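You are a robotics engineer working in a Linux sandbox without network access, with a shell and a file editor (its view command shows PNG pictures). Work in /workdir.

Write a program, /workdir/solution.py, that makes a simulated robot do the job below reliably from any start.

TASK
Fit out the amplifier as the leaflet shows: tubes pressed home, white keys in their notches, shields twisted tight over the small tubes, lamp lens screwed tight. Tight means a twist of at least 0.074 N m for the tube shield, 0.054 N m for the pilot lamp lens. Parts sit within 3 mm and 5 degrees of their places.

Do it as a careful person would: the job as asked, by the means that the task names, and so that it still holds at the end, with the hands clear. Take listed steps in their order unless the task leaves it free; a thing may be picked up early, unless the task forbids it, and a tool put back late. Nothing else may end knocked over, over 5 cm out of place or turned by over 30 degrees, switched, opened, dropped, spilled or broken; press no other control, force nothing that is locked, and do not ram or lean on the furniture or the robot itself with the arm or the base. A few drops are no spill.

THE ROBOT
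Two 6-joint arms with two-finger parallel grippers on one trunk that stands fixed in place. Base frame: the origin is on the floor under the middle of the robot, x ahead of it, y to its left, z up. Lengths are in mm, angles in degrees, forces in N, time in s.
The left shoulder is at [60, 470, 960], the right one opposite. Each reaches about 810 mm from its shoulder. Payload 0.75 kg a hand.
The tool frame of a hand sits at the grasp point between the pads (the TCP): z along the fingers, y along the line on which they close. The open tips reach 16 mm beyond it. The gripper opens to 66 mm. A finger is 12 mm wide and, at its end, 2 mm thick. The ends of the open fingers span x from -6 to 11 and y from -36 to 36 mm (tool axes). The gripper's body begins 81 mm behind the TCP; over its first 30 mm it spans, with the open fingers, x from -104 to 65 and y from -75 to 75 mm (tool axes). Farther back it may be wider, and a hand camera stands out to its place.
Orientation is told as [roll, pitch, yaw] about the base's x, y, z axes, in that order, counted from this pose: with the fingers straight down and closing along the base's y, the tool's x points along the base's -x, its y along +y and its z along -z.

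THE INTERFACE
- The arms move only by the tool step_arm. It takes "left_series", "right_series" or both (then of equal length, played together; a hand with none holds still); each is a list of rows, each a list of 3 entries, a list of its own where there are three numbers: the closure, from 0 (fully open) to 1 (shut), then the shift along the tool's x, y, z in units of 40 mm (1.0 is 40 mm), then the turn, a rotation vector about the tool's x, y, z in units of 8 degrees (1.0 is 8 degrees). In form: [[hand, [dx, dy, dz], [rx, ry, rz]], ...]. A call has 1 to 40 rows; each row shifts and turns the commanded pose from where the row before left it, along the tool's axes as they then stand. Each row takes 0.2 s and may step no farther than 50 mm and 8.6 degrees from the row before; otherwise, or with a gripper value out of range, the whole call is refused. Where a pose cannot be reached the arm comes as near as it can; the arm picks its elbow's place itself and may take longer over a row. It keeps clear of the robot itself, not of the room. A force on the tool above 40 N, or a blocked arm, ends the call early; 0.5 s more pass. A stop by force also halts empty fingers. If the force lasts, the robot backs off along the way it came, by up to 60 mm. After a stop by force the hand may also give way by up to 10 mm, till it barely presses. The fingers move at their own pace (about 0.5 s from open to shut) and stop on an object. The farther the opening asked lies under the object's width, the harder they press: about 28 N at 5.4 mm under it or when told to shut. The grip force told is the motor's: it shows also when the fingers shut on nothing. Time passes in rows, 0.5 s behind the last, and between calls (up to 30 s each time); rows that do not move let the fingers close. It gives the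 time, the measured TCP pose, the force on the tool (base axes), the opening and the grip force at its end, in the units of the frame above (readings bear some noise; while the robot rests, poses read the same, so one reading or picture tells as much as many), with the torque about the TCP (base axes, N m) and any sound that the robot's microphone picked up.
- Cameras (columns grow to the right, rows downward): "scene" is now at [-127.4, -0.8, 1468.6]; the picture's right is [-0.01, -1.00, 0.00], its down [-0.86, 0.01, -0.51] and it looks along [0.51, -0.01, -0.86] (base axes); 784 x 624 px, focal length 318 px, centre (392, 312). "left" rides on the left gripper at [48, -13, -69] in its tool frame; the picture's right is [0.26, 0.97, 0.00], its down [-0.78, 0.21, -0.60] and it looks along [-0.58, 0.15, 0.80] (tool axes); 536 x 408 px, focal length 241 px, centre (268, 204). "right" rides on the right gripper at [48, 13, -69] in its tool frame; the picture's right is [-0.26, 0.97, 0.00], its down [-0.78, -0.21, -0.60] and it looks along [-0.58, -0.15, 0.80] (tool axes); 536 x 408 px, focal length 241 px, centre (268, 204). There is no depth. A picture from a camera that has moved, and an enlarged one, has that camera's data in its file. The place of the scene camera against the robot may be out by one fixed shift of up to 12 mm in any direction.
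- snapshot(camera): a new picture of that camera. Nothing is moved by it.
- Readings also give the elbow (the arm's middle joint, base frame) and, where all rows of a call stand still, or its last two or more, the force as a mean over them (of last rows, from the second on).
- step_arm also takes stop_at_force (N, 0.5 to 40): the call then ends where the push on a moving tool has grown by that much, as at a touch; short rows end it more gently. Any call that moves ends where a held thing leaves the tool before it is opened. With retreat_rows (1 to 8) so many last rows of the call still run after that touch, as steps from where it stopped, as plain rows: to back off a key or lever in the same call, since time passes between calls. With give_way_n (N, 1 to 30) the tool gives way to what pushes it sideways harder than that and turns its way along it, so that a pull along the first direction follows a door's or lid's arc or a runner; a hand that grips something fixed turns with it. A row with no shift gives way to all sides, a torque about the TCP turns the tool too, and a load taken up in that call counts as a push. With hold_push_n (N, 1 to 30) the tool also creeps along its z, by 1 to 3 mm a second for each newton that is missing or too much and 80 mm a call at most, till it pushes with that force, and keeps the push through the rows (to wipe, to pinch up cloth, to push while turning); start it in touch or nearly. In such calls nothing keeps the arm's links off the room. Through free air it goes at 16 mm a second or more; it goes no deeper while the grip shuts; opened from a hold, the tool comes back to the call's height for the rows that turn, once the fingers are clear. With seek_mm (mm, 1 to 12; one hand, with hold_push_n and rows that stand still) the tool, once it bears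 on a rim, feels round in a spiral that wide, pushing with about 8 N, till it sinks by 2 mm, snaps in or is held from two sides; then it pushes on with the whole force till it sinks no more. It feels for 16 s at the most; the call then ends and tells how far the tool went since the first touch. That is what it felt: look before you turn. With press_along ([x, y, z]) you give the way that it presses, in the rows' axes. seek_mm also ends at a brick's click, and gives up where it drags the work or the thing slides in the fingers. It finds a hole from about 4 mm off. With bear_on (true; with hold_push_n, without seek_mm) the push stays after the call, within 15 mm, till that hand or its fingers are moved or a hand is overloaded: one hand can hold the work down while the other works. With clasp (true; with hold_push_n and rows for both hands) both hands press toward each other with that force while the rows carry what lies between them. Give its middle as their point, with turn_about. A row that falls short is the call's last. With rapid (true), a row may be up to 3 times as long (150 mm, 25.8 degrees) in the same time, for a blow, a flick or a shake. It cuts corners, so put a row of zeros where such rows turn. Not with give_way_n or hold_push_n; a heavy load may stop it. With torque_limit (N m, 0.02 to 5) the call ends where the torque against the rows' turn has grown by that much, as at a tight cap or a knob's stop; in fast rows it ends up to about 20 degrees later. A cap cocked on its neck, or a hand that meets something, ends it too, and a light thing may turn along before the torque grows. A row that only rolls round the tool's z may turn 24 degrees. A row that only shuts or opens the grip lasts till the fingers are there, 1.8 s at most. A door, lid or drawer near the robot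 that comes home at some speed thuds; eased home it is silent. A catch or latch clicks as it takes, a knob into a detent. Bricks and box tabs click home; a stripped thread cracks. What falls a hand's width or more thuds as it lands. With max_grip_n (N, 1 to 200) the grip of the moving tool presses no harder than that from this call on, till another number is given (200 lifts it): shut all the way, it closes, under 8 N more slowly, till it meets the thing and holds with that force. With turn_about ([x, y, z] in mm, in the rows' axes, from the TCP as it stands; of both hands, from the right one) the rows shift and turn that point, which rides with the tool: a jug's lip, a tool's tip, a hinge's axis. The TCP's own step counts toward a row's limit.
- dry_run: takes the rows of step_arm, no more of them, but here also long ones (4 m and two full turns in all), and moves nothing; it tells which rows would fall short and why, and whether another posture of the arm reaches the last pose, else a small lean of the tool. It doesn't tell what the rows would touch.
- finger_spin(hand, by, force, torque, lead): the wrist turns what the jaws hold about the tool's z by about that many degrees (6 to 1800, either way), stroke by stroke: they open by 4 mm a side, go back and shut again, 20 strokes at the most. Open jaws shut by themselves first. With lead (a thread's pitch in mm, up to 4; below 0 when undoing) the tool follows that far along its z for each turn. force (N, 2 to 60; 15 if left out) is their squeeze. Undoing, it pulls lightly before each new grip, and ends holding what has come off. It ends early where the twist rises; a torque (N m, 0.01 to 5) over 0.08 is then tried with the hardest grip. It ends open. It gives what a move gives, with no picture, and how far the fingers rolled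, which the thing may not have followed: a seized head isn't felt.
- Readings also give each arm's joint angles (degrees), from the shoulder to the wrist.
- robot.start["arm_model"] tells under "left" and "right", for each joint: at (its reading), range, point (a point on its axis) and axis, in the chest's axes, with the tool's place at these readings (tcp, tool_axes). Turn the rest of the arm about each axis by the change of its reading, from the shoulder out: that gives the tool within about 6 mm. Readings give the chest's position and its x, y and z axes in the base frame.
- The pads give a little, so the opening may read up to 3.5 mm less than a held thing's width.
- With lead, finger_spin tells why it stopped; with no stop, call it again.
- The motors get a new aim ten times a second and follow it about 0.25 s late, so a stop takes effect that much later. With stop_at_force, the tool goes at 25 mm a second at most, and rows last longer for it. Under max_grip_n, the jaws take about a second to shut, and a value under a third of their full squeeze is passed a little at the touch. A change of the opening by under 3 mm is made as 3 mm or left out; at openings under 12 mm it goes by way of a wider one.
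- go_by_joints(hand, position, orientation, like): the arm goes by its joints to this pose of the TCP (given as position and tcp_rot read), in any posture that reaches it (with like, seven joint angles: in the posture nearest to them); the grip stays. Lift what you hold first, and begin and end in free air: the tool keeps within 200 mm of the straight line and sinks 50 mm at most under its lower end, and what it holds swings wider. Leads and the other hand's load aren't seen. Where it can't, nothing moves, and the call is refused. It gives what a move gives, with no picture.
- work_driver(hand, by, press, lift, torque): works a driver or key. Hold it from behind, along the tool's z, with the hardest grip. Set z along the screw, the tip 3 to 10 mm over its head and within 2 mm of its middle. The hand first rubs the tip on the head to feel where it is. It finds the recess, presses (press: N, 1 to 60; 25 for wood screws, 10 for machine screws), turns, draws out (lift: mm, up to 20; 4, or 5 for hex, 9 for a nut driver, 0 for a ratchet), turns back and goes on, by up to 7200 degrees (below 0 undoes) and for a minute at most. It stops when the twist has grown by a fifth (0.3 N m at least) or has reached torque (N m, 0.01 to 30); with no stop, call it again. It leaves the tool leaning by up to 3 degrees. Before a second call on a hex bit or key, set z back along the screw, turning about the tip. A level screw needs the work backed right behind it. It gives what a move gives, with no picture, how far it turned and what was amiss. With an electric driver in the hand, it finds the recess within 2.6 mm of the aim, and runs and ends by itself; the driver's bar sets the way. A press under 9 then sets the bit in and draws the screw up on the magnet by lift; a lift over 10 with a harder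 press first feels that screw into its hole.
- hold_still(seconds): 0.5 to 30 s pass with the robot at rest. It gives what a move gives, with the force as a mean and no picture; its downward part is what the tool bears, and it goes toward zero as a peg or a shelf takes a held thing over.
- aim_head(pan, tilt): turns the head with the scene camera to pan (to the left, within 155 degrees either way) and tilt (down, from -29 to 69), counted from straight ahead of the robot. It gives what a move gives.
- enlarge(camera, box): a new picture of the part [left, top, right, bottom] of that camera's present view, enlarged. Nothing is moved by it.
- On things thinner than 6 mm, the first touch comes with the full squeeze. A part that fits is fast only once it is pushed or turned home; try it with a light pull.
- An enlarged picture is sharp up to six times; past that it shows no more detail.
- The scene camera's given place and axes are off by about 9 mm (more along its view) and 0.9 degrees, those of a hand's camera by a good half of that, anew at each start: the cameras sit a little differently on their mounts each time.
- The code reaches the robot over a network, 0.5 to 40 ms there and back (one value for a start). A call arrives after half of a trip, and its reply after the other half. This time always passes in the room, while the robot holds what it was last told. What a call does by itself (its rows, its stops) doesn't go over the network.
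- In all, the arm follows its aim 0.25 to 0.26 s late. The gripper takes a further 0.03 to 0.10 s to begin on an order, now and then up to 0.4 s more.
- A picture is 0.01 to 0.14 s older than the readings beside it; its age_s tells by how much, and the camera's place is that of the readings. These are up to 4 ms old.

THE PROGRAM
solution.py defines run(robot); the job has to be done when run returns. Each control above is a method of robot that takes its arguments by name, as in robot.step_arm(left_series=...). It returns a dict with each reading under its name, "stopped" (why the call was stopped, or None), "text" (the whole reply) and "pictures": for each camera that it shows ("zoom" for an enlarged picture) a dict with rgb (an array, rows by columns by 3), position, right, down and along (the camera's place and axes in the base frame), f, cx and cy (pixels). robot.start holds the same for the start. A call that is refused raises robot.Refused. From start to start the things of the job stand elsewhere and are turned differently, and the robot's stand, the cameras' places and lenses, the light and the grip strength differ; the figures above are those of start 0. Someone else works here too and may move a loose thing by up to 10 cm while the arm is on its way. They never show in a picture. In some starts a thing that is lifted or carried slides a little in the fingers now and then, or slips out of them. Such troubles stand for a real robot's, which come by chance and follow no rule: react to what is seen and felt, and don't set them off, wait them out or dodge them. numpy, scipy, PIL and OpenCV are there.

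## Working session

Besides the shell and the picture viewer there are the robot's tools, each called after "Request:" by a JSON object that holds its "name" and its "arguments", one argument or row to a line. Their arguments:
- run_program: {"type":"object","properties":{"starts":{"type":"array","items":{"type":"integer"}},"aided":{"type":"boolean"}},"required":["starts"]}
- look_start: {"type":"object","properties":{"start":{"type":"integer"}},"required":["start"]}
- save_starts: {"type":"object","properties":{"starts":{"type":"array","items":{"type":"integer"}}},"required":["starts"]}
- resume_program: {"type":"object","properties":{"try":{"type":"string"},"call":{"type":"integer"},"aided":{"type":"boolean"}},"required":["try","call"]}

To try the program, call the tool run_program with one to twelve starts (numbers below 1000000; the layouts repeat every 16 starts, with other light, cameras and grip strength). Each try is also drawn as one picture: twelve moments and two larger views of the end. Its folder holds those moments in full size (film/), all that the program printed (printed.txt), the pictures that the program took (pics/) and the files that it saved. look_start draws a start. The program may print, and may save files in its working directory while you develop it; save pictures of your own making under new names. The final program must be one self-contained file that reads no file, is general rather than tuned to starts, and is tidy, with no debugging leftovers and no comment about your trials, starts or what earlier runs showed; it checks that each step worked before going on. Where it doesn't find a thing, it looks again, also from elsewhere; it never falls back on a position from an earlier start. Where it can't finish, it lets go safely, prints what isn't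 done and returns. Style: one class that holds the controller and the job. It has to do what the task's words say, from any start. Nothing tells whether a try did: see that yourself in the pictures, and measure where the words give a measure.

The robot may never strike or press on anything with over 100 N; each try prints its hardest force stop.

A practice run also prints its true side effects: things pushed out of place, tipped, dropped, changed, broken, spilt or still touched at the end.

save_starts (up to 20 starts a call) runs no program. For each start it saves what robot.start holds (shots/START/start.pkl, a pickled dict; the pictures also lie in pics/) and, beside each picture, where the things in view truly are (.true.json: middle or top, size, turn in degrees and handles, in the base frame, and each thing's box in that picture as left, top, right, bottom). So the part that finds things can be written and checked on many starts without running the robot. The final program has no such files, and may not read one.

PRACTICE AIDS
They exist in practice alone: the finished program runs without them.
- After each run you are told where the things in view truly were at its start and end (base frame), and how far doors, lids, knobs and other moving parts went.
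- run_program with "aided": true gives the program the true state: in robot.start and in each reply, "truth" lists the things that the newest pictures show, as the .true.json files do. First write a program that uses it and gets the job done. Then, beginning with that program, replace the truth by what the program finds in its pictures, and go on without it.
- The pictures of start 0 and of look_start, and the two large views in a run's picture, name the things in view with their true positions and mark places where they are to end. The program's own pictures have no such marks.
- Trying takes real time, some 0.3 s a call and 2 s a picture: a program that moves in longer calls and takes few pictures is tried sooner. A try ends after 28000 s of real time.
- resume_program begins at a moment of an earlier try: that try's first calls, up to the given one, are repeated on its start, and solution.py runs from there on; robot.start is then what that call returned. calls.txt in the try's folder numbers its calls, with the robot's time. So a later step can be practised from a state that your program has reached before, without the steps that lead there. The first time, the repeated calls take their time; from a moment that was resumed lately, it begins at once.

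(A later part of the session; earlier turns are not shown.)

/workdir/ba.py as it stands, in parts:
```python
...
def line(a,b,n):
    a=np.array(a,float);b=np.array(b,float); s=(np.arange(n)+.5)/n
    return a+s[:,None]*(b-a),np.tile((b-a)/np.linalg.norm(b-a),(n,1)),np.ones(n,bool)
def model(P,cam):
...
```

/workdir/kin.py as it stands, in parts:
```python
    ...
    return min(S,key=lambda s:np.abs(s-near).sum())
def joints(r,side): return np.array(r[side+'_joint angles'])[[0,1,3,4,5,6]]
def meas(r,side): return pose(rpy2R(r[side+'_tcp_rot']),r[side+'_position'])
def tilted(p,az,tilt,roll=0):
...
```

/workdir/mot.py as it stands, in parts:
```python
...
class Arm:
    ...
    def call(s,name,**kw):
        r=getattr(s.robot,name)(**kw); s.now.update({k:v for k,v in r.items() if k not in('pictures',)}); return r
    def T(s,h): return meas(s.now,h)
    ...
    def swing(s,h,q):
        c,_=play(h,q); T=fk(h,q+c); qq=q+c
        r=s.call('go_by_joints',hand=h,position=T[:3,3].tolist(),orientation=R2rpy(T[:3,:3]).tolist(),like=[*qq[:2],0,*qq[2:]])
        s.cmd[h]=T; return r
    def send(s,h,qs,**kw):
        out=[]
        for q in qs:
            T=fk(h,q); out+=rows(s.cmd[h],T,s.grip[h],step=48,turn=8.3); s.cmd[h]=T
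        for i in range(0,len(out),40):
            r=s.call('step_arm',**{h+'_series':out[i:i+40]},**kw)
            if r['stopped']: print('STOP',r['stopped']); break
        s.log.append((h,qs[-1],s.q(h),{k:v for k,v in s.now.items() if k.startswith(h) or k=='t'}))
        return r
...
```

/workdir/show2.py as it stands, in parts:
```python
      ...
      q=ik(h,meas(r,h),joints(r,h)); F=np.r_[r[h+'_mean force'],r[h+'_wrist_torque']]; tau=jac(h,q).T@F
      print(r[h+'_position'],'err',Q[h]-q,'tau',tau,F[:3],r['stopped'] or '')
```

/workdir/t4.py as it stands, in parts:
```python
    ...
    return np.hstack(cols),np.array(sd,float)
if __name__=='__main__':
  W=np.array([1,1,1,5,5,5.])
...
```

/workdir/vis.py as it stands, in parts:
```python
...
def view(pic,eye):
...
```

```bash
cd /workdir && cat > geo.py <<'EOF'
from types import SimpleNamespace as Bag

import cv2
import numpy as np
from scipy.optimize import least_squares
from scipy.spatial import ConvexHull
from scipy.spatial.transform import Rotation

rng = np.random.default_rng(0)
UP = np.array([0.0, 0.0, 1.0])
TABLE = 740.0

# ---------------------------------------------------------------- poses (mm, degrees)


def unit(v):
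    return v / np.maximum(np.linalg.norm(v, axis=-1, keepdims=True), 1e-9)


def pose(R, p):
    T = np.zeros(np.broadcast_shapes(np.shape(R)[:-2], np.shape(p)[:-1]) + (4, 4))
    T[..., :3, :3], T[..., :3, 3], T[..., 3, 3] = R, p, 1
    return T


def shift(x, y, z):
    return pose(np.eye(3), np.stack(np.broadcast_arrays(x, y, z), -1))


def turn(axis, angle):
    """Pose turned about the x, y or z axis (0, 1, 2)."""
    a, i, j = np.radians(angle), (axis + 1) % 3, (axis + 2) % 3
    T = np.tile(np.eye(4), np.shape(a) + (1, 1))
    T[..., i, i] = T[..., j, j] = np.cos(a)
    T[..., j, i], T[..., i, j] = np.sin(a), -np.sin(a)
    return T


def inv(T):
    return np.linalg.inv(T)


def apply(T, points):
    return np.asarray(points, float) @ T[..., :3, :3].swapaxes(-1, -2) + (T[:3, 3] if T.ndim == 2 else T[..., None, :3, 3])


def moved(T, step, pivot=None):
    """T shifted by step[:3] and turned by the rotation vector step[3:] about the pivot, in base axes."""
    step = np.asarray(step, float)
    pivot = T[:3, 3] if pivot is None else pivot
    R = Rotation.from_rotvec(step[..., 3:], degrees=True).as_matrix()
    return pose(R @ T[:3, :3], R @ (T[:3, 3] - pivot) + pivot + step[..., :3])


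def gap(A, B):
    """The step that moves A to B."""
    R = Rotation.from_matrix(B[..., :3, :3] @ A[..., :3, :3].swapaxes(-1, -2))
    return np.concatenate([B[..., :3, 3] - A[..., :3, 3], R.as_rotvec(degrees=True)], -1)


def raised(T, height):
    return shift(0, 0, height) @ T


def angle_between(a, b):
    return np.degrees(np.arccos(np.clip(np.sum(a * b, -1), -1, 1)))


def heading(v):
    return np.degrees(np.arctan2(v[..., 1], v[..., 0]))


def wrapped(angle):
    return (angle + 180) % 360 - 180


def pointing(place, azimuth, tilt, roll=0):
    """Hand pose whose fingers lean by tilt from straight down toward the azimuth."""
    return pose(np.eye(3), place) @ turn(2, azimuth) @ turn(1, 180 - tilt) @ turn(2, roll)


# ---------------------------------------------------------------- arm kinematics

SIDES = {"left": 1, "right": -1}
UPPER_ARM, ELBOW_KINK, FOREARM, WRIST = np.hypot(300, 60), np.degrees(np.arctan2(60, 300)), 300.0, 199.7
JOINT_LOW, JOINT_HIGH = np.array([-170, -100, 27, -170, -101, -170]), np.array([170, 66, 172, 170, 122, 170])
FINGERS_IN_TOOL = shift(3.5, 0, -0.4)
TOOL_DOWN = turn(1, 180)


def shoulder(side):
    return np.array([60.0, 470.0 * SIDES[side], 960.0])


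def joint_signs(side):
    return np.array([-1, 1, 1, -1, 1, -1]) if side == "left" else np.ones(6)


def forward(side, q):
    """Tool pose for joint angles q."""
    q = np.moveaxis(q * joint_signs(side), -1, 0)
    return (shift(*shoulder(side)) @ turn(2, q[0]) @ turn(1, q[1] + ELBOW_KINK) @ shift(0, 0, UPPER_ARM)
            @ turn(1, q[2] - ELBOW_KINK) @ shift(0, 0, FOREARM) @ turn(2, q[3]) @ turn(1, q[4]) @ turn(2, q[5])
            @ shift(0, 0, WRIST))


def inverse(side, T):
    """Joint angles for the tool pose T, for both postures of the wrist (first index)."""
    w = T[..., :3, 3] - WRIST * T[..., :3, 2] - shoulder(side)
    cosine = np.clip((np.sum(w * w, -1) - UPPER_ARM ** 2 - FOREARM ** 2) / (2 * UPPER_ARM * FOREARM), -1, 1)
    bend = np.arccos(cosine)
    lean = np.degrees(np.arctan2(np.hypot(w[..., 0], w[..., 1]), w[..., 2])
                      - np.arctan2(FOREARM * np.sin(bend), UPPER_ARM + FOREARM * cosine))
    M = inv(turn(2, heading(w)) @ turn(1, lean + np.degrees(bend))) @ T
    roll, pitch = heading(M[..., :3, 2]), angle_between(M[..., :3, 2], UP)
    spin = np.degrees(np.arctan2(M[..., 2, 1], -M[..., 2, 0]))
    arm = [heading(w), lean - ELBOW_KINK, np.degrees(bend) + ELBOW_KINK]
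    return np.array([np.stack(arm + wrist, -1) for wrist in
                     ([roll, pitch, spin], [wrapped(roll + 180), -pitch, wrapped(spin + 180)])]) * joint_signs(side)


def nearest(choices, q):
    return choices[np.argmin(np.abs(choices - q).sum(-1))]


def within_limits(q):
    return ((q > JOINT_LOW) & (q < JOINT_HIGH)).all(-1)


def true_pose(side, q, error):
    """Pose of the fingers, given the arm's errors: 6 joint offsets, 6 of its stand, 6 of its hand."""
    middle = np.array([560.0, 0.0, TABLE])
    return (moved(np.eye(4), error[6:12], middle) @ forward(side, q + error[:6])
            @ moved(FINGERS_IN_TOOL, error[12:]))


def true_joints(side, T, error):
    middle = np.array([560.0, 0.0, TABLE])
    return inverse(side, inv(moved(np.eye(4), error[6:12], middle)) @ T @ inv(moved(FINGERS_IN_TOOL, error[12:]))) - error[:6]


ERROR_SIZES = np.array([0.7, 0.7, 0.7, 1.8, 1.8, 1.8, 8, 8, 3, 0.3, 0.3, 0.7, 0.4, 0.4, 0.5, 0.25, 0.25, 0.3])
STIFFNESS = np.array([300, 250, 400, 60, 110, 30])  # N m per radian


def play(side, q):
    """How far the aim must lead each joint to hold it against its weight, and to overcome its friction."""
    T = forward(side, q)
    reach = np.mean([np.hypot(*(T[:2, 3] - k * T[:2, 2] - shoulder(side)[:2])) for k in (0, WRIST)])
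    return np.array([0, -0.00275 * reach, -0.45, 0, 0, 0]), np.array([0.18, 0.55 + 0.0012 * reach, 0.47, 0.17, 0.3, 0.2])


def jacobian(side, q):
    """Shift (mm) and turn (degrees) of the tool per degree of each joint."""
    return gap(forward(side, q), forward(side, q + 0.01 * np.eye(6))).T / 0.01


# ---------------------------------------------------------------- convex solids, as rows of bounding planes


def hull(points):
    return np.unique(ConvexHull(points).equations.round(5), axis=0)


def grid(x, y, z):
    return np.stack(np.meshgrid(x, y, z, indexing="ij"), -1).reshape(-1, 3).astype(float)


def ring(radius, z, at=(0, 0), n=12):
    a = np.arange(n) * 2 * np.pi / n
    return np.stack([at[0] + radius * np.cos(a), at[1] + radius * np.sin(a), np.full(n, z)], 1)


def block(x, y, z):
    return hull(grid(x, y, z))


def drum(radius, z0, z1, at=(0, 0)):
    return hull(np.r_[ring(radius, z0, at), ring(radius, z1, at)])


def placed(T, solids):
    return [solid @ inv(T) for solid in solids]


def hidden(points, eye, solids, slack=0.4):
    """Which points lie behind a solid, seen from the eye."""
    out = np.zeros(len(points), bool)
    for solid in solids:
        rate = (points - eye) @ solid[:, :3].T
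        cut = -(solid[:, :3] @ eye + solid[:, 3] + slack) / np.where(rate == 0, 1e-9, rate)
        out |= np.where(rate < 0, cut, 0).max(1).clip(0) < np.where(rate >= 0, cut, 1).min(1).clip(None, 1)
    return out


# ---------------------------------------------------------------- fitting models to pictures

GREEN, LIGHT, WOOD, RED, AMBER = range(5)
BLURS = (6, 3, 1.2, 0)


def camera_pose(position, right, down, along, **_):
    U, _, V = np.linalg.svd(np.stack([right, down, along], 1))
    return pose(U @ V, position)


def make_view(picture, eye, blocked=()):
    """A picture prepared for fitting: edge directions at several blurs, and maps of colour tones in -1..1."""
    rgb = cv2.GaussianBlur(np.asarray(picture["rgb"], np.float32), (0, 0), 0.8)
    gx, gy = cv2.Sobel(rgb, -1, 1, 0, scale=1 / 8), cv2.Sobel(rgb, -1, 0, 1, scale=1 / 8)
    xx, yy, xy, grey = (gx * gx).mean(2), (gy * gy).mean(2), (gx * gy).mean(2), rgb.mean(2)
    edge = np.dstack([xx - yy, 2 * xy]) / (cv2.dilate(xx + yy, np.ones((3, 3))) + (1.5 + 0.012 * grey) ** 2)[..., None]
    edges = [cv2.GaussianBlur(edge, (0, 0), b) * float(np.hypot(b / 1.2, 1)) ** 0.75 if b else edge for b in BLURS]
    (r, g, b), light = np.log(rgb + 6).transpose(2, 0, 1), np.log(grey + 6)
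    tones = np.clip([(g - r - 0.05) / 0.1, (light - cv2.blur(light, (121, 121))) / 0.4, (r - b - 0.4) / 0.15,
                     np.minimum(r - g - 0.55, 0.4 - g + b) / 0.1, np.minimum(r - g - 0.45, g - b - 0.5) / 0.1], -1, 1)
    return Bag(eye=eye, f=picture["f"], centre=np.array([picture["cx"], picture["cy"]]) - 0.5, rgb=picture["rgb"],
               size=np.array(grey.shape[::-1]), edges=edges, tones=tones, blocked=list(blocked))


def pixels(view, points):
    C = (points - view.eye[:3, 3]) @ view.eye[:3, :3]
    return (C[..., :2] * (view.f / np.maximum(C[..., 2:], 1)) + view.centre).astype(np.float32)


def in_view(view, points, solids=()):
    uv = pixels(view, points)
    return ((uv > 2) & (uv < view.size - 3)).all(1) & ~hidden(points, view.eye[:3, 3], [*solids, *view.blocked])


def lookup(image, uv):
    return cv2.remap(image, np.ascontiguousarray(uv), None, cv2.INTER_LINEAR)


def segment(a, b, n):
    """Edge marks: rows of a point and the edge's direction there."""
    a, b = np.array(a, float), np.array(b, float)
    return np.c_[a + np.outer((np.arange(n) + 0.5) / n, b - a), np.tile(unit(b - a), (n, 1))]


def circle(radius, z, at=(0, 0), n=24):
    return np.c_[ring(radius, z, at, n), np.cross(UP, ring(1, 0, n=n))]


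def flanks(eye, radius, z0, z1, at=(0, 0), n=6):
    """The two outlines of an upright cylinder."""
    d = eye[:2] - at
    angles = np.arctan2(d[1], d[0]) + np.array([1, -1]) * np.arccos(min(1, radius / np.hypot(*d)))
    feet = at + radius * np.c_[np.cos(angles), np.sin(angles)]
    return np.vstack([segment((*p, z0), (*p, z1), n) for p in feet])


def spots(points, tone, weight):
    """Tone marks: rows of a point, the tone expected there and its weight (below 0: not that tone)."""
    return np.c_[points, np.tile([tone, weight], (len(points), 1))]


def visible_marks(view, model, T):
    solids = placed(T, model.opaque)
    return [m[in_view(view, apply(T, m[:, :3]), solids)] for m in model.marks(apply(inv(T), view.eye[:3, 3]))]


def evidence(view, marks, poses, level):
    """How well the marks agree with the picture at each of the (similar) poses."""
    edges, tones = marks
    total = np.zeros(len(poses))
    if len(edges):
        uv = pixels(view, apply(poses, edges[:, :3]))
        d = unit(pixels(view, apply(poses[0], edges[:, :3] + 0.5 * edges[:, 3:])) - uv[0])
        found = lookup(view.edges[level], uv)
        total += found[..., 0] @ (d[:, 1] ** 2 - d[:, 0] ** 2) - found[..., 1] @ (2 * d[:, 0] * d[:, 1])
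    for tone in np.unique(tones[:, 3]):
        chosen = tones[tones[:, 3] == tone]
        total += lookup(view.tones[int(tone)], pixels(view, apply(poses, chosen[:, :3]))) @ chosen[:, 4]
    return total


def fit(views, model, T, spread, pivot=None, levels=(0, 1, 1, 2, 2, 3, 3, 3), samples=120, rounds=4):
    """The model's pose near T that suits the views best; the columns of spread are the likely steps from T."""
    mean, root, best = np.zeros(spread.shape[1]), np.eye(spread.shape[1]), T
    weights = np.log(samples // 6 + 0.5) - np.log(np.arange(samples // 6) + 1)
    weights /= weights.sum()
    for level in levels:
        marks = [visible_marks(view, model, best) for view in views]
        for _ in range(rounds):
            Z = mean + np.r_[[0 * mean], rng.normal(size=(samples, len(mean)))] @ root.T
            poses = moved(T, Z @ spread.T, pivot)
            score = sum(evidence(v, m, poses, level) for v, m in zip(views, marks)) - np.sum(Z * Z, 1) / 2
            steps = Z[np.argsort(-score)[:len(weights)]] - mean
            mean = mean + weights @ steps
            root = np.linalg.cholesky(0.75 * (steps.T * weights) @ steps + 0.25 * root @ root.T)
        best = moved(T, spread @ mean, pivot)
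    marks = [visible_marks(view, model, best) for view in views]
    total = sum(evidence(v, m, best[None], -1)[0] for v, m in zip(views, marks))
    count = sum(len(edges) + np.abs(tones[:, 4]).sum() for edges, tones in marks)
    return Bag(T=best, score=total - mean @ mean / 2, match=total / max(count, 1), count=count)


# ---------------------------------------------------------------- the hand and the amplifier


def finger_solids(width):
    stations = (17, (-6, 6), (-0.5, 3)), (-50, (-37, 30), (3, 28)), (-80, (-30, 25), (5, 28))
    return [hull(np.vstack([grid(x, s * (width / 2 + np.array(y)), [z]) for z, x, y in stations])) for s in (1, -1)]


def finger_model(width):
    lines = (((-5.05, 0, 16), (5.05, 0, 16), 14), ((-5.05, 0, 16), (-18.2, 3.45, -24), 30),
             ((5.05, 1.67, 16), (13.1, 19.2, -24), 30), ((5.05, 0, 16), (12.6, 4.45, -24), 12))
    edges = np.vstack([segment(*((np.array([a, b]) + [0, width / 2, 0]) * [1, s, 1]), n) for a, b, n in lines for s in (1, -1)])
    return Bag(marks=lambda eye: (edges, np.zeros((0, 5))), opaque=[])


# The amplifier's frame: origin in the middle of its top, x toward its back, y to the left.
DECK = 55.0
PREAMP, OCTAL, PILOT = [(-46, 115), (-46, 45), (-46, -25)], [(32, 58), (32, 0), (32, -58)], (-46, -110)


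def amplifier_model():
    solids = [block((-80, 80), (-160, 160), (-DECK, 0)), drum(4.2, 0, 12.2, PILOT)]
    for s in (1, -1):
        solids += [block((21, 51), (95 * s, 155 * s), (0, 68)), block((2, 70), (99 * s, 151 * s), (0, 63))]
    solids += [drum(11.5, 0, 9.2, p) for p in PREAMP] + [drum(19.5, 0, 12, p) for p in OCTAL]
    edges = [segment((x, -159, 0), (x, 159, 0), 30) for x in (-79.6, 78.7)]
    edges += [segment((-79, y, 0), (79, y, 0), 16) for y in (-159.3, 159.3)]
    edges += [circle(10.85, 3.75, PILOT), circle(3.6, 12.2, PILOT, 10)]
    for p in PREAMP:
        edges += [circle(16, 2.1, p, 32), circle(11.55, 9.2, p), circle(6.55, 9.2, p, 20)]
    for p in OCTAL:
        arrow = (10.25, p[1], 0), (1.7, p[1] + 4.2, 0), (1.7, p[1] - 4.2, 0)
        edges += [circle(19.5, 0, p), circle(19.5, 16.8, p, 32), circle(16.4, 16.8, p), circle(10.3, 11.8, p, 20)]
        edges += [segment(arrow[i - 1], arrow[i], 5) for i in range(3)]
    across, along = np.arange(-72, 80, 12), np.arange(-150, 151, 12)
    top = grid(across, along, [0])
    top = top[np.min([np.hypot(*(top[:, :2] - p).T) for p in PREAMP + OCTAL + [PILOT]], 0) > 22]
    tones = np.vstack([spots(top, GREEN, 0.2), spots(np.r_[grid((-88, 88), along, [0]), grid(across, (-168, 168), [0])], GREEN, -0.2),
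                       spots(ring(7, 4, PILOT), GREEN, -0.3)] + [spots(ring(9, 9.2, p), LIGHT, 0.5) for p in PREAMP]
                      + [spots(ring(r, 16.8, p), GREEN, -0.3) for p in OCTAL for r in (8, 16)])
    return Bag(marks=lambda eye: (np.vstack(edges + [flanks(eye, 19.5, 0, 16.8, p, 3) for p in OCTAL]), tones), opaque=solids)


AMPLIFIER = amplifier_model()
EOF
cat > ctl.py <<'EOF'
from geo import *
np.set_printoptions(precision=2,suppress=True,linewidth=200)
def draw(v,model,T,k=2,im=None,col=(0,0,255),tones=False):
    if im is None: im=cv2.resize((255*(v.rgb[...,::-1]/255.)**.75).astype(np.uint8),None,fx=k,fy=k,interpolation=cv2.INTER_CUBIC)
    E,S=visible_marks(v,model,T)
    for u in pixels(v,apply(T,E[:,:3])): cv2.circle(im,(int(round((u[0]+.5)*k-.5)),int(round((u[1]+.5)*k-.5))),1,col,-1)
    if tones:
        for u,s in zip(pixels(v,apply(T,S[:,:3])),S): cv2.circle(im,(int(round((u[0]+.5)*k-.5)),int(round((u[1]+.5)*k-.5))),1,(0,255,0) if s[4]>0 else (255,0,0),-1)
    return im
class Ctl:
    def __init__(self, robot):
        self.robot, self.now = robot, dict(robot.start); self.log=[]; self.shots=[]
        self.arms = {}
        for side, s in SIDES.items():
            mount = inv(FINGERS_IN_TOOL) @ camera_pose([48, -13 * s, -69], [0.26 * s, 0.97, 0], [-0.78, 0.21 * s, -0.6], [-0.58, 0.15 * s, 0.8])
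            self.arms[side] = Bag(side=side, mount=mount, error=np.zeros(18), doubt=np.diag(ERROR_SIZES), sights=[], aim=None, closure=0.0)
    def call(self, name, **arguments):
        reply = getattr(self.robot, name)(**arguments)
        self.now.update(reply)
        return reply
    def joints(self, arm):
        read = Rotation.from_euler("xyz", self.now[arm.side + "_tcp_rot"], degrees=True).as_matrix()
        T = pose(read @ TOOL_DOWN[:3, :3], self.now[arm.side + "_position"])
        q = np.delete(self.now[arm.side + "_joint angles"], 2)
        J = jacobian(arm.side, q) * np.array([1, 1, 1, 3, 3, 3])[:, None]
        return q + np.linalg.solve(J.T @ J + 9 * np.eye(6), J.T @ (gap(forward(arm.side, q), T) * [1, 1, 1, 3, 3, 3]))
    def hand(self, arm):
        return true_pose(arm.side, self.joints(arm), arm.error)
    def width(self, arm):
        return self.now[arm.side + "_width"]
    def swing(self, arm, q):
        q = q + play(arm.side, q)[0]
        T = forward(arm.side, q)
        rpy = Rotation.from_matrix((T @ TOOL_DOWN)[:3, :3]).as_euler("xyz", degrees=True)
        r=self.call("go_by_joints", hand=arm.side, position=T[:3, 3].tolist(), orientation=rpy.tolist(), like=np.insert(q, 2, 0).tolist())
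        arm.aim = T
        if r['stopped']: print('STOP swing',r['stopped'])
    def send(self, arm, aims, **options):
        rows = []
        for q in aims:
            T = forward(arm.side, q)
            step = gap(arm.aim, T)
            n = int(max(np.linalg.norm(step[:3]) / 48, np.linalg.norm(step[3:]) / 8.3)) + 1
            for i in range(n):
                R = moved(arm.aim, step * i / n)[:3, :3]
                rows.append([arm.closure, (step[:3] @ R / n / 40).tolist(), (step[3:] @ R / n / 8).tolist()])
            arm.aim = T
        for i in range(0, len(rows), 40):
            r = self.call("step_arm", **{arm.side + "_series": rows[i:i + 40]}, **options)
            if r["stopped"]: print('STOP',r['stopped']); break
        self.log.append((arm.side,aims[-1],self.joints(arm),{k:v for k,v in r.items() if k.startswith(arm.side) or k=='t'}))
        return r
    def follow(self, arm, poses, wrench=np.zeros(6), relax=True, **options):
        q, aims = self.joints(arm), []
        for T in poses:
            target = nearest(true_joints(arm.side, T, arm.error), q)
            sag, friction = play(arm.side, target)
            load = np.degrees(jacobian(arm.side, target).T @ (wrench * np.repeat([0.18 / np.pi, 1], 3)) / STIFFNESS)
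            aims.append(target + sag + load + friction * np.clip((target - q) / 0.02, -1, 1))
            q = target
        return self.send(arm, aims + [aims[-1]] + ([q + sag + load] if relax else []), **options)
    def glide(self, arm, goal, pace=20, **kw):
        start = self.hand(arm)
        step = gap(start, goal)
        n = int(max(np.linalg.norm(step[:3]), 4 * np.linalg.norm(step[3:])) / pace) + 1
        return self.follow(arm, moved(start, np.outer(np.arange(1, n + 1) / n, step)), **kw)
    def grip(self,arm,width,force=None):
        arm.closure=float(np.clip(1-width/66,0,1))
        return self.call('step_arm',**{arm.side+'_series':[[arm.closure,[0,0,0],[0,0,0]]]*2},**({'max_grip_n':force} if force else {}))
    def look(self, arm, at=None, zoom=1):
        T = self.hand(arm); eye=T@arm.mount
        if zoom==1: picture = self.call("snapshot", camera=arm.side)["pictures"][arm.side]
        else:
            p=self.robot.start['pictures'][arm.side]; size=np.array(p['rgb'].shape[1::-1]); half=size/zoom/2
            uv=np.clip(pixels(Bag(eye=eye,f=p['f'],centre=np.array([p['cx'],p['cy']])),np.asarray(at,float)),half,size-half)
            picture = self.call("enlarge", camera=arm.side, box=np.r_[np.maximum(uv-half,0),np.minimum(uv+half,size)].tolist())["pictures"]['zoom']
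        self.shots.append(dict(pic=picture,side=arm.side,eye=eye,T=T,q=self.joints(arm),width=self.width(arm),truth=self.now.get('truth')))
        return make_view(picture, eye, placed(T, finger_solids(self.width(arm))))
    def sight(self, arm, view):
        q = self.joints(arm); T = true_pose(arm.side, q, arm.error)
        J = np.array([gap(T, true_pose(arm.side, q, arm.error + 0.01 * e)) for e in arm.doubt.T]).T / 0.01
        spread = np.linalg.cholesky(J @ J.T + np.diag([1, 1, 1, 0.3, 0.3, 0.3]) ** 2)
        found = fit([view], AMPLIFIER, self.amplifier, spread, T[:3, 3])
        seen = self.amplifier @ inv(found.T) @ T
        print('  sight',arm.side,gap(T,seen),round(found.match,2),int(found.count))
        if found.match < 0.45 or found.count < 150: return None
        arm.sights.append((q, seen))
        Q, S = map(np.array, zip(*arm.sights))
        solved = least_squares(lambda e: np.r_[(gap(true_pose(arm.side, Q, e), S) / np.repeat([0.4, 0.15], 3)).ravel(), e / ERROR_SIZES], arm.error)
        arm.error, arm.doubt = solved.x, np.linalg.cholesky(np.linalg.inv(solved.jac.T @ solved.jac))
        return seen
    def park(self, arm):
        self.swing(arm, inverse(arm.side, pointing([300, 720 * SIDES[arm.side], 1020], 0, 0))[0])
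    def calibrate(self, arm):
        s=SIDES[arm.side]
        target=apply(self.amplifier,[-20,30*s,0]); d=target-shoulder(arm.side); az=heading(d)
        views=[]
        for da,tilt,roll,height in ((0,15,0,150),(35,45,180,140),(-35,45,180,140),(-20,30,90,150),(-50,55,180,170)):
            for back in range(0,300,20):
                T=pointing(target-unit(d*[1,1,0])*back+height*UP,az+da*s,tilt,roll)
                q=true_joints(arm.side,T,arm.error)[0]
                if within_limits(q) and q[2]>35: break
            else: continue
            self.swing(arm,q); self.call('hold_still',seconds=0.5)
            views.append((self.joints(arm),self.look(arm)))
        for q,v in views: v.eye=arm.mount; v.blocked=[]
        f=fit([v for q,v in views],finger_model(66),np.eye(4),np.diag([4,4,4,.4,.4,.4]),arm.mount[:3,3])
        print('mount',gap(np.eye(4),f.T),f.match); arm.mount=inv(f.T)@arm.mount
        joints=self.joints
        for q,v in views:
            T=true_pose(arm.side,q,arm.error); v.eye=T@arm.mount; v.blocked=placed(T,finger_solids(66))
            self.joints=lambda arm:q
            self.sight(arm,v)
        del self.joints
        print('error',arm.error)
    def truth(self,name,near=None):
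        self.call('snapshot',camera='scene')
        ts=[t for t in self.now['truth'] if name in t['name']]
        if near is not None and ts: return min(ts,key=lambda t:np.linalg.norm(np.array(t['centre'])-near))
        return ts
    def begin(self,sides=('left','right')):
        for arm in self.arms.values(): self.park(arm)
        self.call('aim_head',pan=0,tilt=49)
        t=self.truth('chassis')[0]; self.amplifier=shift(*t['centre'][:2],TABLE+DECK)@turn(2,t['yaw']+90)@shift(6,0,0)
        self.things=self.now['truth']
        for side in sides: self.calibrate(self.arms[side]); self.park(self.arms[side])
    def goto(self,arm,T,flip=None):
        qs=true_joints(arm.side,T,arm.error); ok=within_limits(qs)
        if not ok.any(): print('unreachable',qs[0]); return False
        q=qs[flip] if flip is not None else nearest(qs[ok],self.joints(arm))
        self.swing(arm,q); self.glide(arm,T); return True
EOF
cat > solution.py <<'EOF'
import sys, pickle
sys.path.insert(0,'/workdir')
from ctl import *
def run(robot):
    c=Ctl(robot); c.begin(); n0=len(c.shots)
    for side,items in (('left',([472,230,779],[468,370,779],[530,231,787],[529,303,793],[465,422,755])),('right',([439,-310,763],[495,-269,763],[431,-239,749]))):
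        arm=c.arms[side]
        for p in items:
            p=np.array(p,float); az=heading(p-shoulder(side))
            for da,tilt,roll,back in ((0,15,0,75),(30,40,0,70),(-30,40,0,70),(35,55,180,110),(-25,20,90,75)):
                T=pointing(p,az+da,tilt,roll)@shift(-12,0,-back)
                if not c.goto(arm,raised(T,70)): continue
                c.glide(arm,T); c.look(arm,p,2.2); c.shots[-1]['at']=p; c.glide(arm,raised(T,70))
        c.park(arm)
    pickle.dump((c.shots[n0:],c.things,c.amplifier),open('shots.pkl','wb'))
EOF
```

```text
(no output)
```

Request:
{"name": "run_program", "arguments": {
  "starts": [28],
  "aided": true
}}

```text
start 28: the program ran to its end; ended at 346 s after 238 calls; force stops 0; side effects: none; picture: runs/014_start28/film.png
truly, at the start (base frame, mm): amplifier chassis middle [530.0, -10.0, 801.0], turned -92.0 degrees; power tube middle [465.0, 422.0, 755.0], turned -90.0 degrees; power tube middle [529.0, 303.0, 793.0], turned -143.0 degrees; rectifier tube middle [530.0, 231.0, 787.0], turned -63.0 degrees; small glass tube middle [468.0, 370.0, 779.0], turned -88.0 degrees; small glass tube middle [470.0, 300.0, 779.0], turned -88.0 degrees; small glass tube middle [472.0, 230.0, 779.0], turned -88.0 degrees; tube shield middle [439.0, -310.0, 763.0], turned 60.0 degrees; tube shield middle [515.0, -384.0, 763.0], turned 73.0 degrees; tube shield middle [495.0, -269.0, 763.0], turned -170.0 degrees; pilot lamp lens middle [431.0, -239.0, 749.0], turned -132.0 degrees; tube holder middle [502.0, 301.0, 749.0], turned -88.0 degrees; shield board middle [496.0, -324.0, 744.0], turned -102.0 degrees
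truly, at the end (base frame, mm): amplifier chassis middle [530.0, -10.0, 801.0], turned -92.0 degrees; power tube middle [465.0, 422.0, 755.0], turned -90.0 degrees; power tube middle [529.0, 303.0, 793.0], turned -143.0 degrees; rectifier tube middle [530.0, 231.0, 787.0], turned -63.0 degrees; small glass tube middle [468.0, 370.0, 779.0], turned -88.0 degrees; small glass tube middle [470.0, 300.0, 779.0], turned -88.0 degrees; small glass tube middle [472.0, 230.0, 779.0], turned -88.0 degrees; tube shield middle [439.0, -310.0, 763.0], turned 60.0 degrees; tube shield middle [515.0, -384.0, 763.0], turned 73.0 degrees; tube shield middle [495.0, -269.0, 763.0], turned -170.0 degrees; pilot lamp lens middle [431.0, -239.0, 749.0], turned -132.0 degrees
mount [-2.67  1.4   5.84 -0.24  0.1  -0.22] 0.7141016139540561
  sight left [-0.68 -2.59  2.33 -1.49 -0.66 -1.63] 0.66 657
  sight left [-0.51  0.15 -0.17  0.47  0.13 -0.23] 0.72 569
  sight left [ 1.3   0.9   0.6  -0.46  0.12  0.1 ] 0.72 693
  sight left [ 0.28 -0.1   0.26 -0.15  0.26 -0.01] 0.72 554
  sight left [-0.35 -0.39 -0.6   0.   -0.03 -0.07] 0.69 729
error [-0.1   0.13  0.04  1.06 -1.71 -1.86 -2.96  2.82  2.16 -0.07  0.15  0.1   0.16 -0.08 -0.27 -0.03  0.02  0.05]
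mount [ 2.28 -3.14  7.6   0.33 -0.48  0.64] 0.6656937532646712
  sight right [ 0.89  2.05 -2.7  -2.97 -1.71 -0.94] 0.65 596
  sight right [-0.59  0.35  0.19  0.58 -0.43  0.44] 0.68 553
  sight right [ 0.02  1.07  0.44 -0.29  0.4   0.3 ] 0.69 619
  sight right [ 0.22  0.27  0.35 -0.21  0.01  0.  ] 0.67 588
  sight right [ 0.52  0.27  0.1  -0.03  0.17 -0.02] 0.67 658
error [ 0.71  0.3  -0.03 -3.32  0.5   1.7   0.05  5.38  0.51 -0.31 -0.25  0.36  0.07  0.16 -0.02  0.16  0.13  0.04]
```

```bash
cd /workdir && ls runs/014_start28 && python -c "
import pickle,cv2,numpy as np
S,things,amp=pickle.load(open('runs/014_start28/shots.pkl','rb'))
print(len(S),[(i,s['at'].astype(int).tolist()) for i,s in enumerate(S) if i==0 or (s['at']!=S[i-1]['at']).any()])
ims=[cv2.putText(cv2.resize((255*(s['pic']['rgb'][...,::-1]/255.)**.8).astype(np.uint8),(392,298),interpolation=cv2.INTER_AREA),str(i),(5,20),0,0.7,(0,255,255),2) for i,s in enumerate(S)]
sel=[0,1,2,3,4,10,11,12,13,14,15,16,17,18,19]
cv2.imwrite('tmp/m.png',np.vstack([np.hstack([ims[j] for j in sel[5*i:5*i+5]]) for i in range(3)]))
"
```

```text
calls.txt
film
film.png
pics
printed.txt
shots.pkl
solution.py
40 [(0, [472, 230, 779]), (5, [468, 370, 779]), (10, [530, 231, 787]), (15, [529, 303, 793]), (20, [465, 422, 755]), (25, [439, -310, 763]), (30, [495, -269, 763]), (35, [431, -239, 749])]
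```

View /workdir/tmp/m.png

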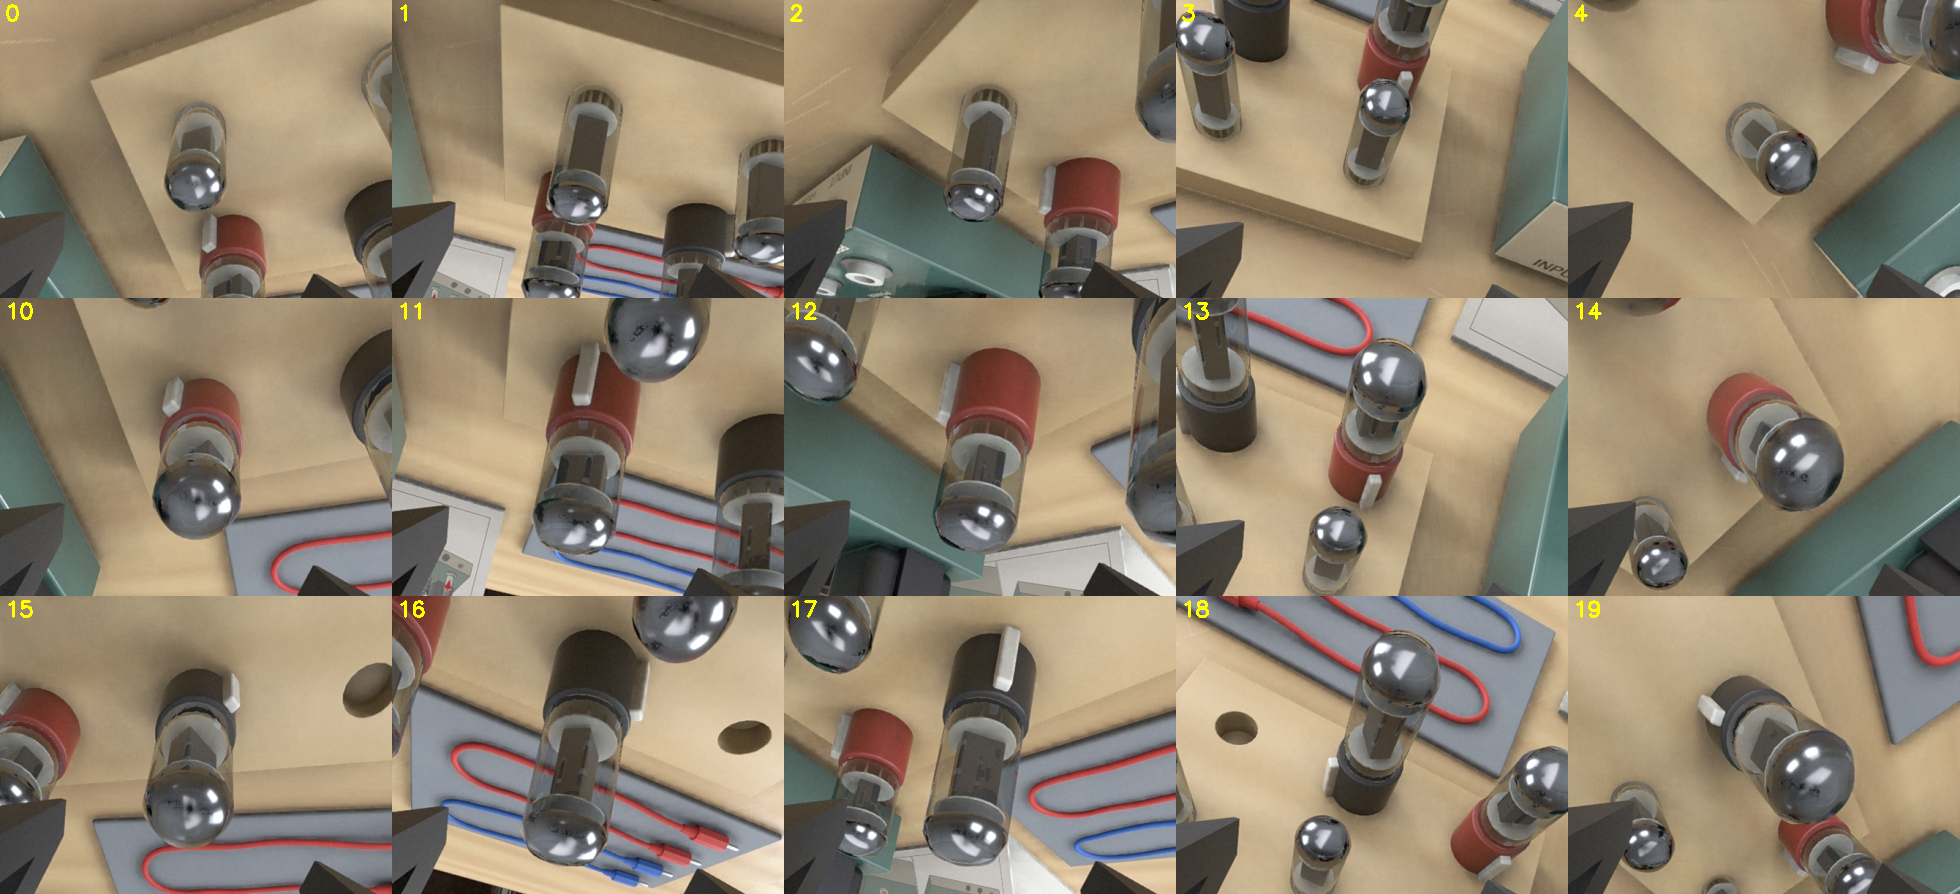

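```bash
cd /workdir && cat > rect.py <<'EOF'
from ctl import *
import pickle
def lightview(s):
    p=s['pic']; return Bag(eye=s['eye'],f=p['f'],centre=np.array([p['cx'],p['cy']])-.5,size=np.array(p['rgb'].shape[1::-1]),rgb=p['rgb'],blocked=[])
def rectify(s,c,u,z0,z1,half=22,k=8):
    v=lightview(s); c=np.array(c,float); u=unit(np.array(u,float)); w=unit(np.cross(u,v.eye[:3,3]-c))
    Z,Y=np.meshgrid(np.arange(z1,z0,-1/k),np.arange(-half,half,1/k),indexing='ij')
    im=cv2.remap(v.rgb,pixels(v,c+Z[...,None]*u+Y[...,None]*w),None,cv2.INTER_CUBIC)
    im=(255*(im[...,::-1]/255.)**.7).astype(np.uint8).copy()
    for z in range(int(np.ceil(z0/5))*5,int(z1),5):
        y=int((z1-z)*k); cv2.line(im,(0,y),(12,y),(0,255,255)); cv2.line(im,(half*k-3,y),(half*k+3,y),(0,255,255)); cv2.putText(im,str(z),(14,y+4),0,.4,(255,0,0))
        for r in(-15,-10,10,15): cv2.circle(im,(int((r+half)*k),y),1,(0,255,0),-1)
    cv2.putText(im,'%.0f'%angle_between(u,unit(v.eye[:3,3]-c)),(half*2*k-30,14),0,.5,(0,0,255))
    return im
if __name__=='__main__':
    S,things,amp=pickle.load(open('runs/014_start28/shots.pkl','rb'))
    cv2.imwrite('tmp/m.png',np.hstack([rectify(S[i],[*S[i]['at'][:2],759],UP,-12,88) for i in(1,7,12,16,17)]))
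    ims=[cv2.putText(cv2.resize((255*(s['pic']['rgb'][...,::-1]/255.)**.8).astype(np.uint8),(392,298),interpolation=cv2.INTER_AREA),str(i),(5,20),0,0.7,(0,255,255),2) for i,s in enumerate(S)]
    sel=list(range(20,40)); cv2.imwrite('tmp/m2.png',np.vstack([np.hstack([ims[j] for j in sel[5*i:5*i+5]]) for i in range(4)]))
    for t in things: print(t['name'],t['centre'],t.get('size'),t.get('tilt'),t.get('foot_top_z'))
EOF
python rect.py
```

```text
amplifier chassis [530.0, -10.0, 801.0] [320.0, 172.0, 123.0] 0 [740.0, 863.0]
power tube [465.0, 422.0, 755.0] [32.0, 36.0, 88.0] 92 [735.0, 775.0]
power tube [529.0, 303.0, 793.0] [32.0, 36.0, 88.0] 0 [748.0, 837.0]
rectifier tube [530.0, 231.0, 787.0] [32.0, 36.0, 76.0] 0 [748.0, 825.0]
small glass tube [468.0, 370.0, 779.0] [21.0, 21.0, 54.0] 0 [752.0, 806.0]
small glass tube [470.0, 300.0, 779.0] [21.0, 21.0, 54.0] 0 [752.0, 806.0]
small glass tube [472.0, 230.0, 779.0] [21.0, 21.0, 54.0] 0 [752.0, 806.0]
tube shield [439.0, -310.0, 763.0] [27.0, 27.0, 60.0] 90 [749.0, 776.0]
tube shield [515.0, -384.0, 763.0] [27.0, 27.0, 60.0] 90 [749.0, 776.0]
tube shield [495.0, -269.0, 763.0] [27.0, 27.0, 60.0] 90 [749.0, 776.0]
pilot lamp lens [431.0, -239.0, 749.0] [19.0, 19.0, 18.0] 0 [740.0, 758.0]
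```

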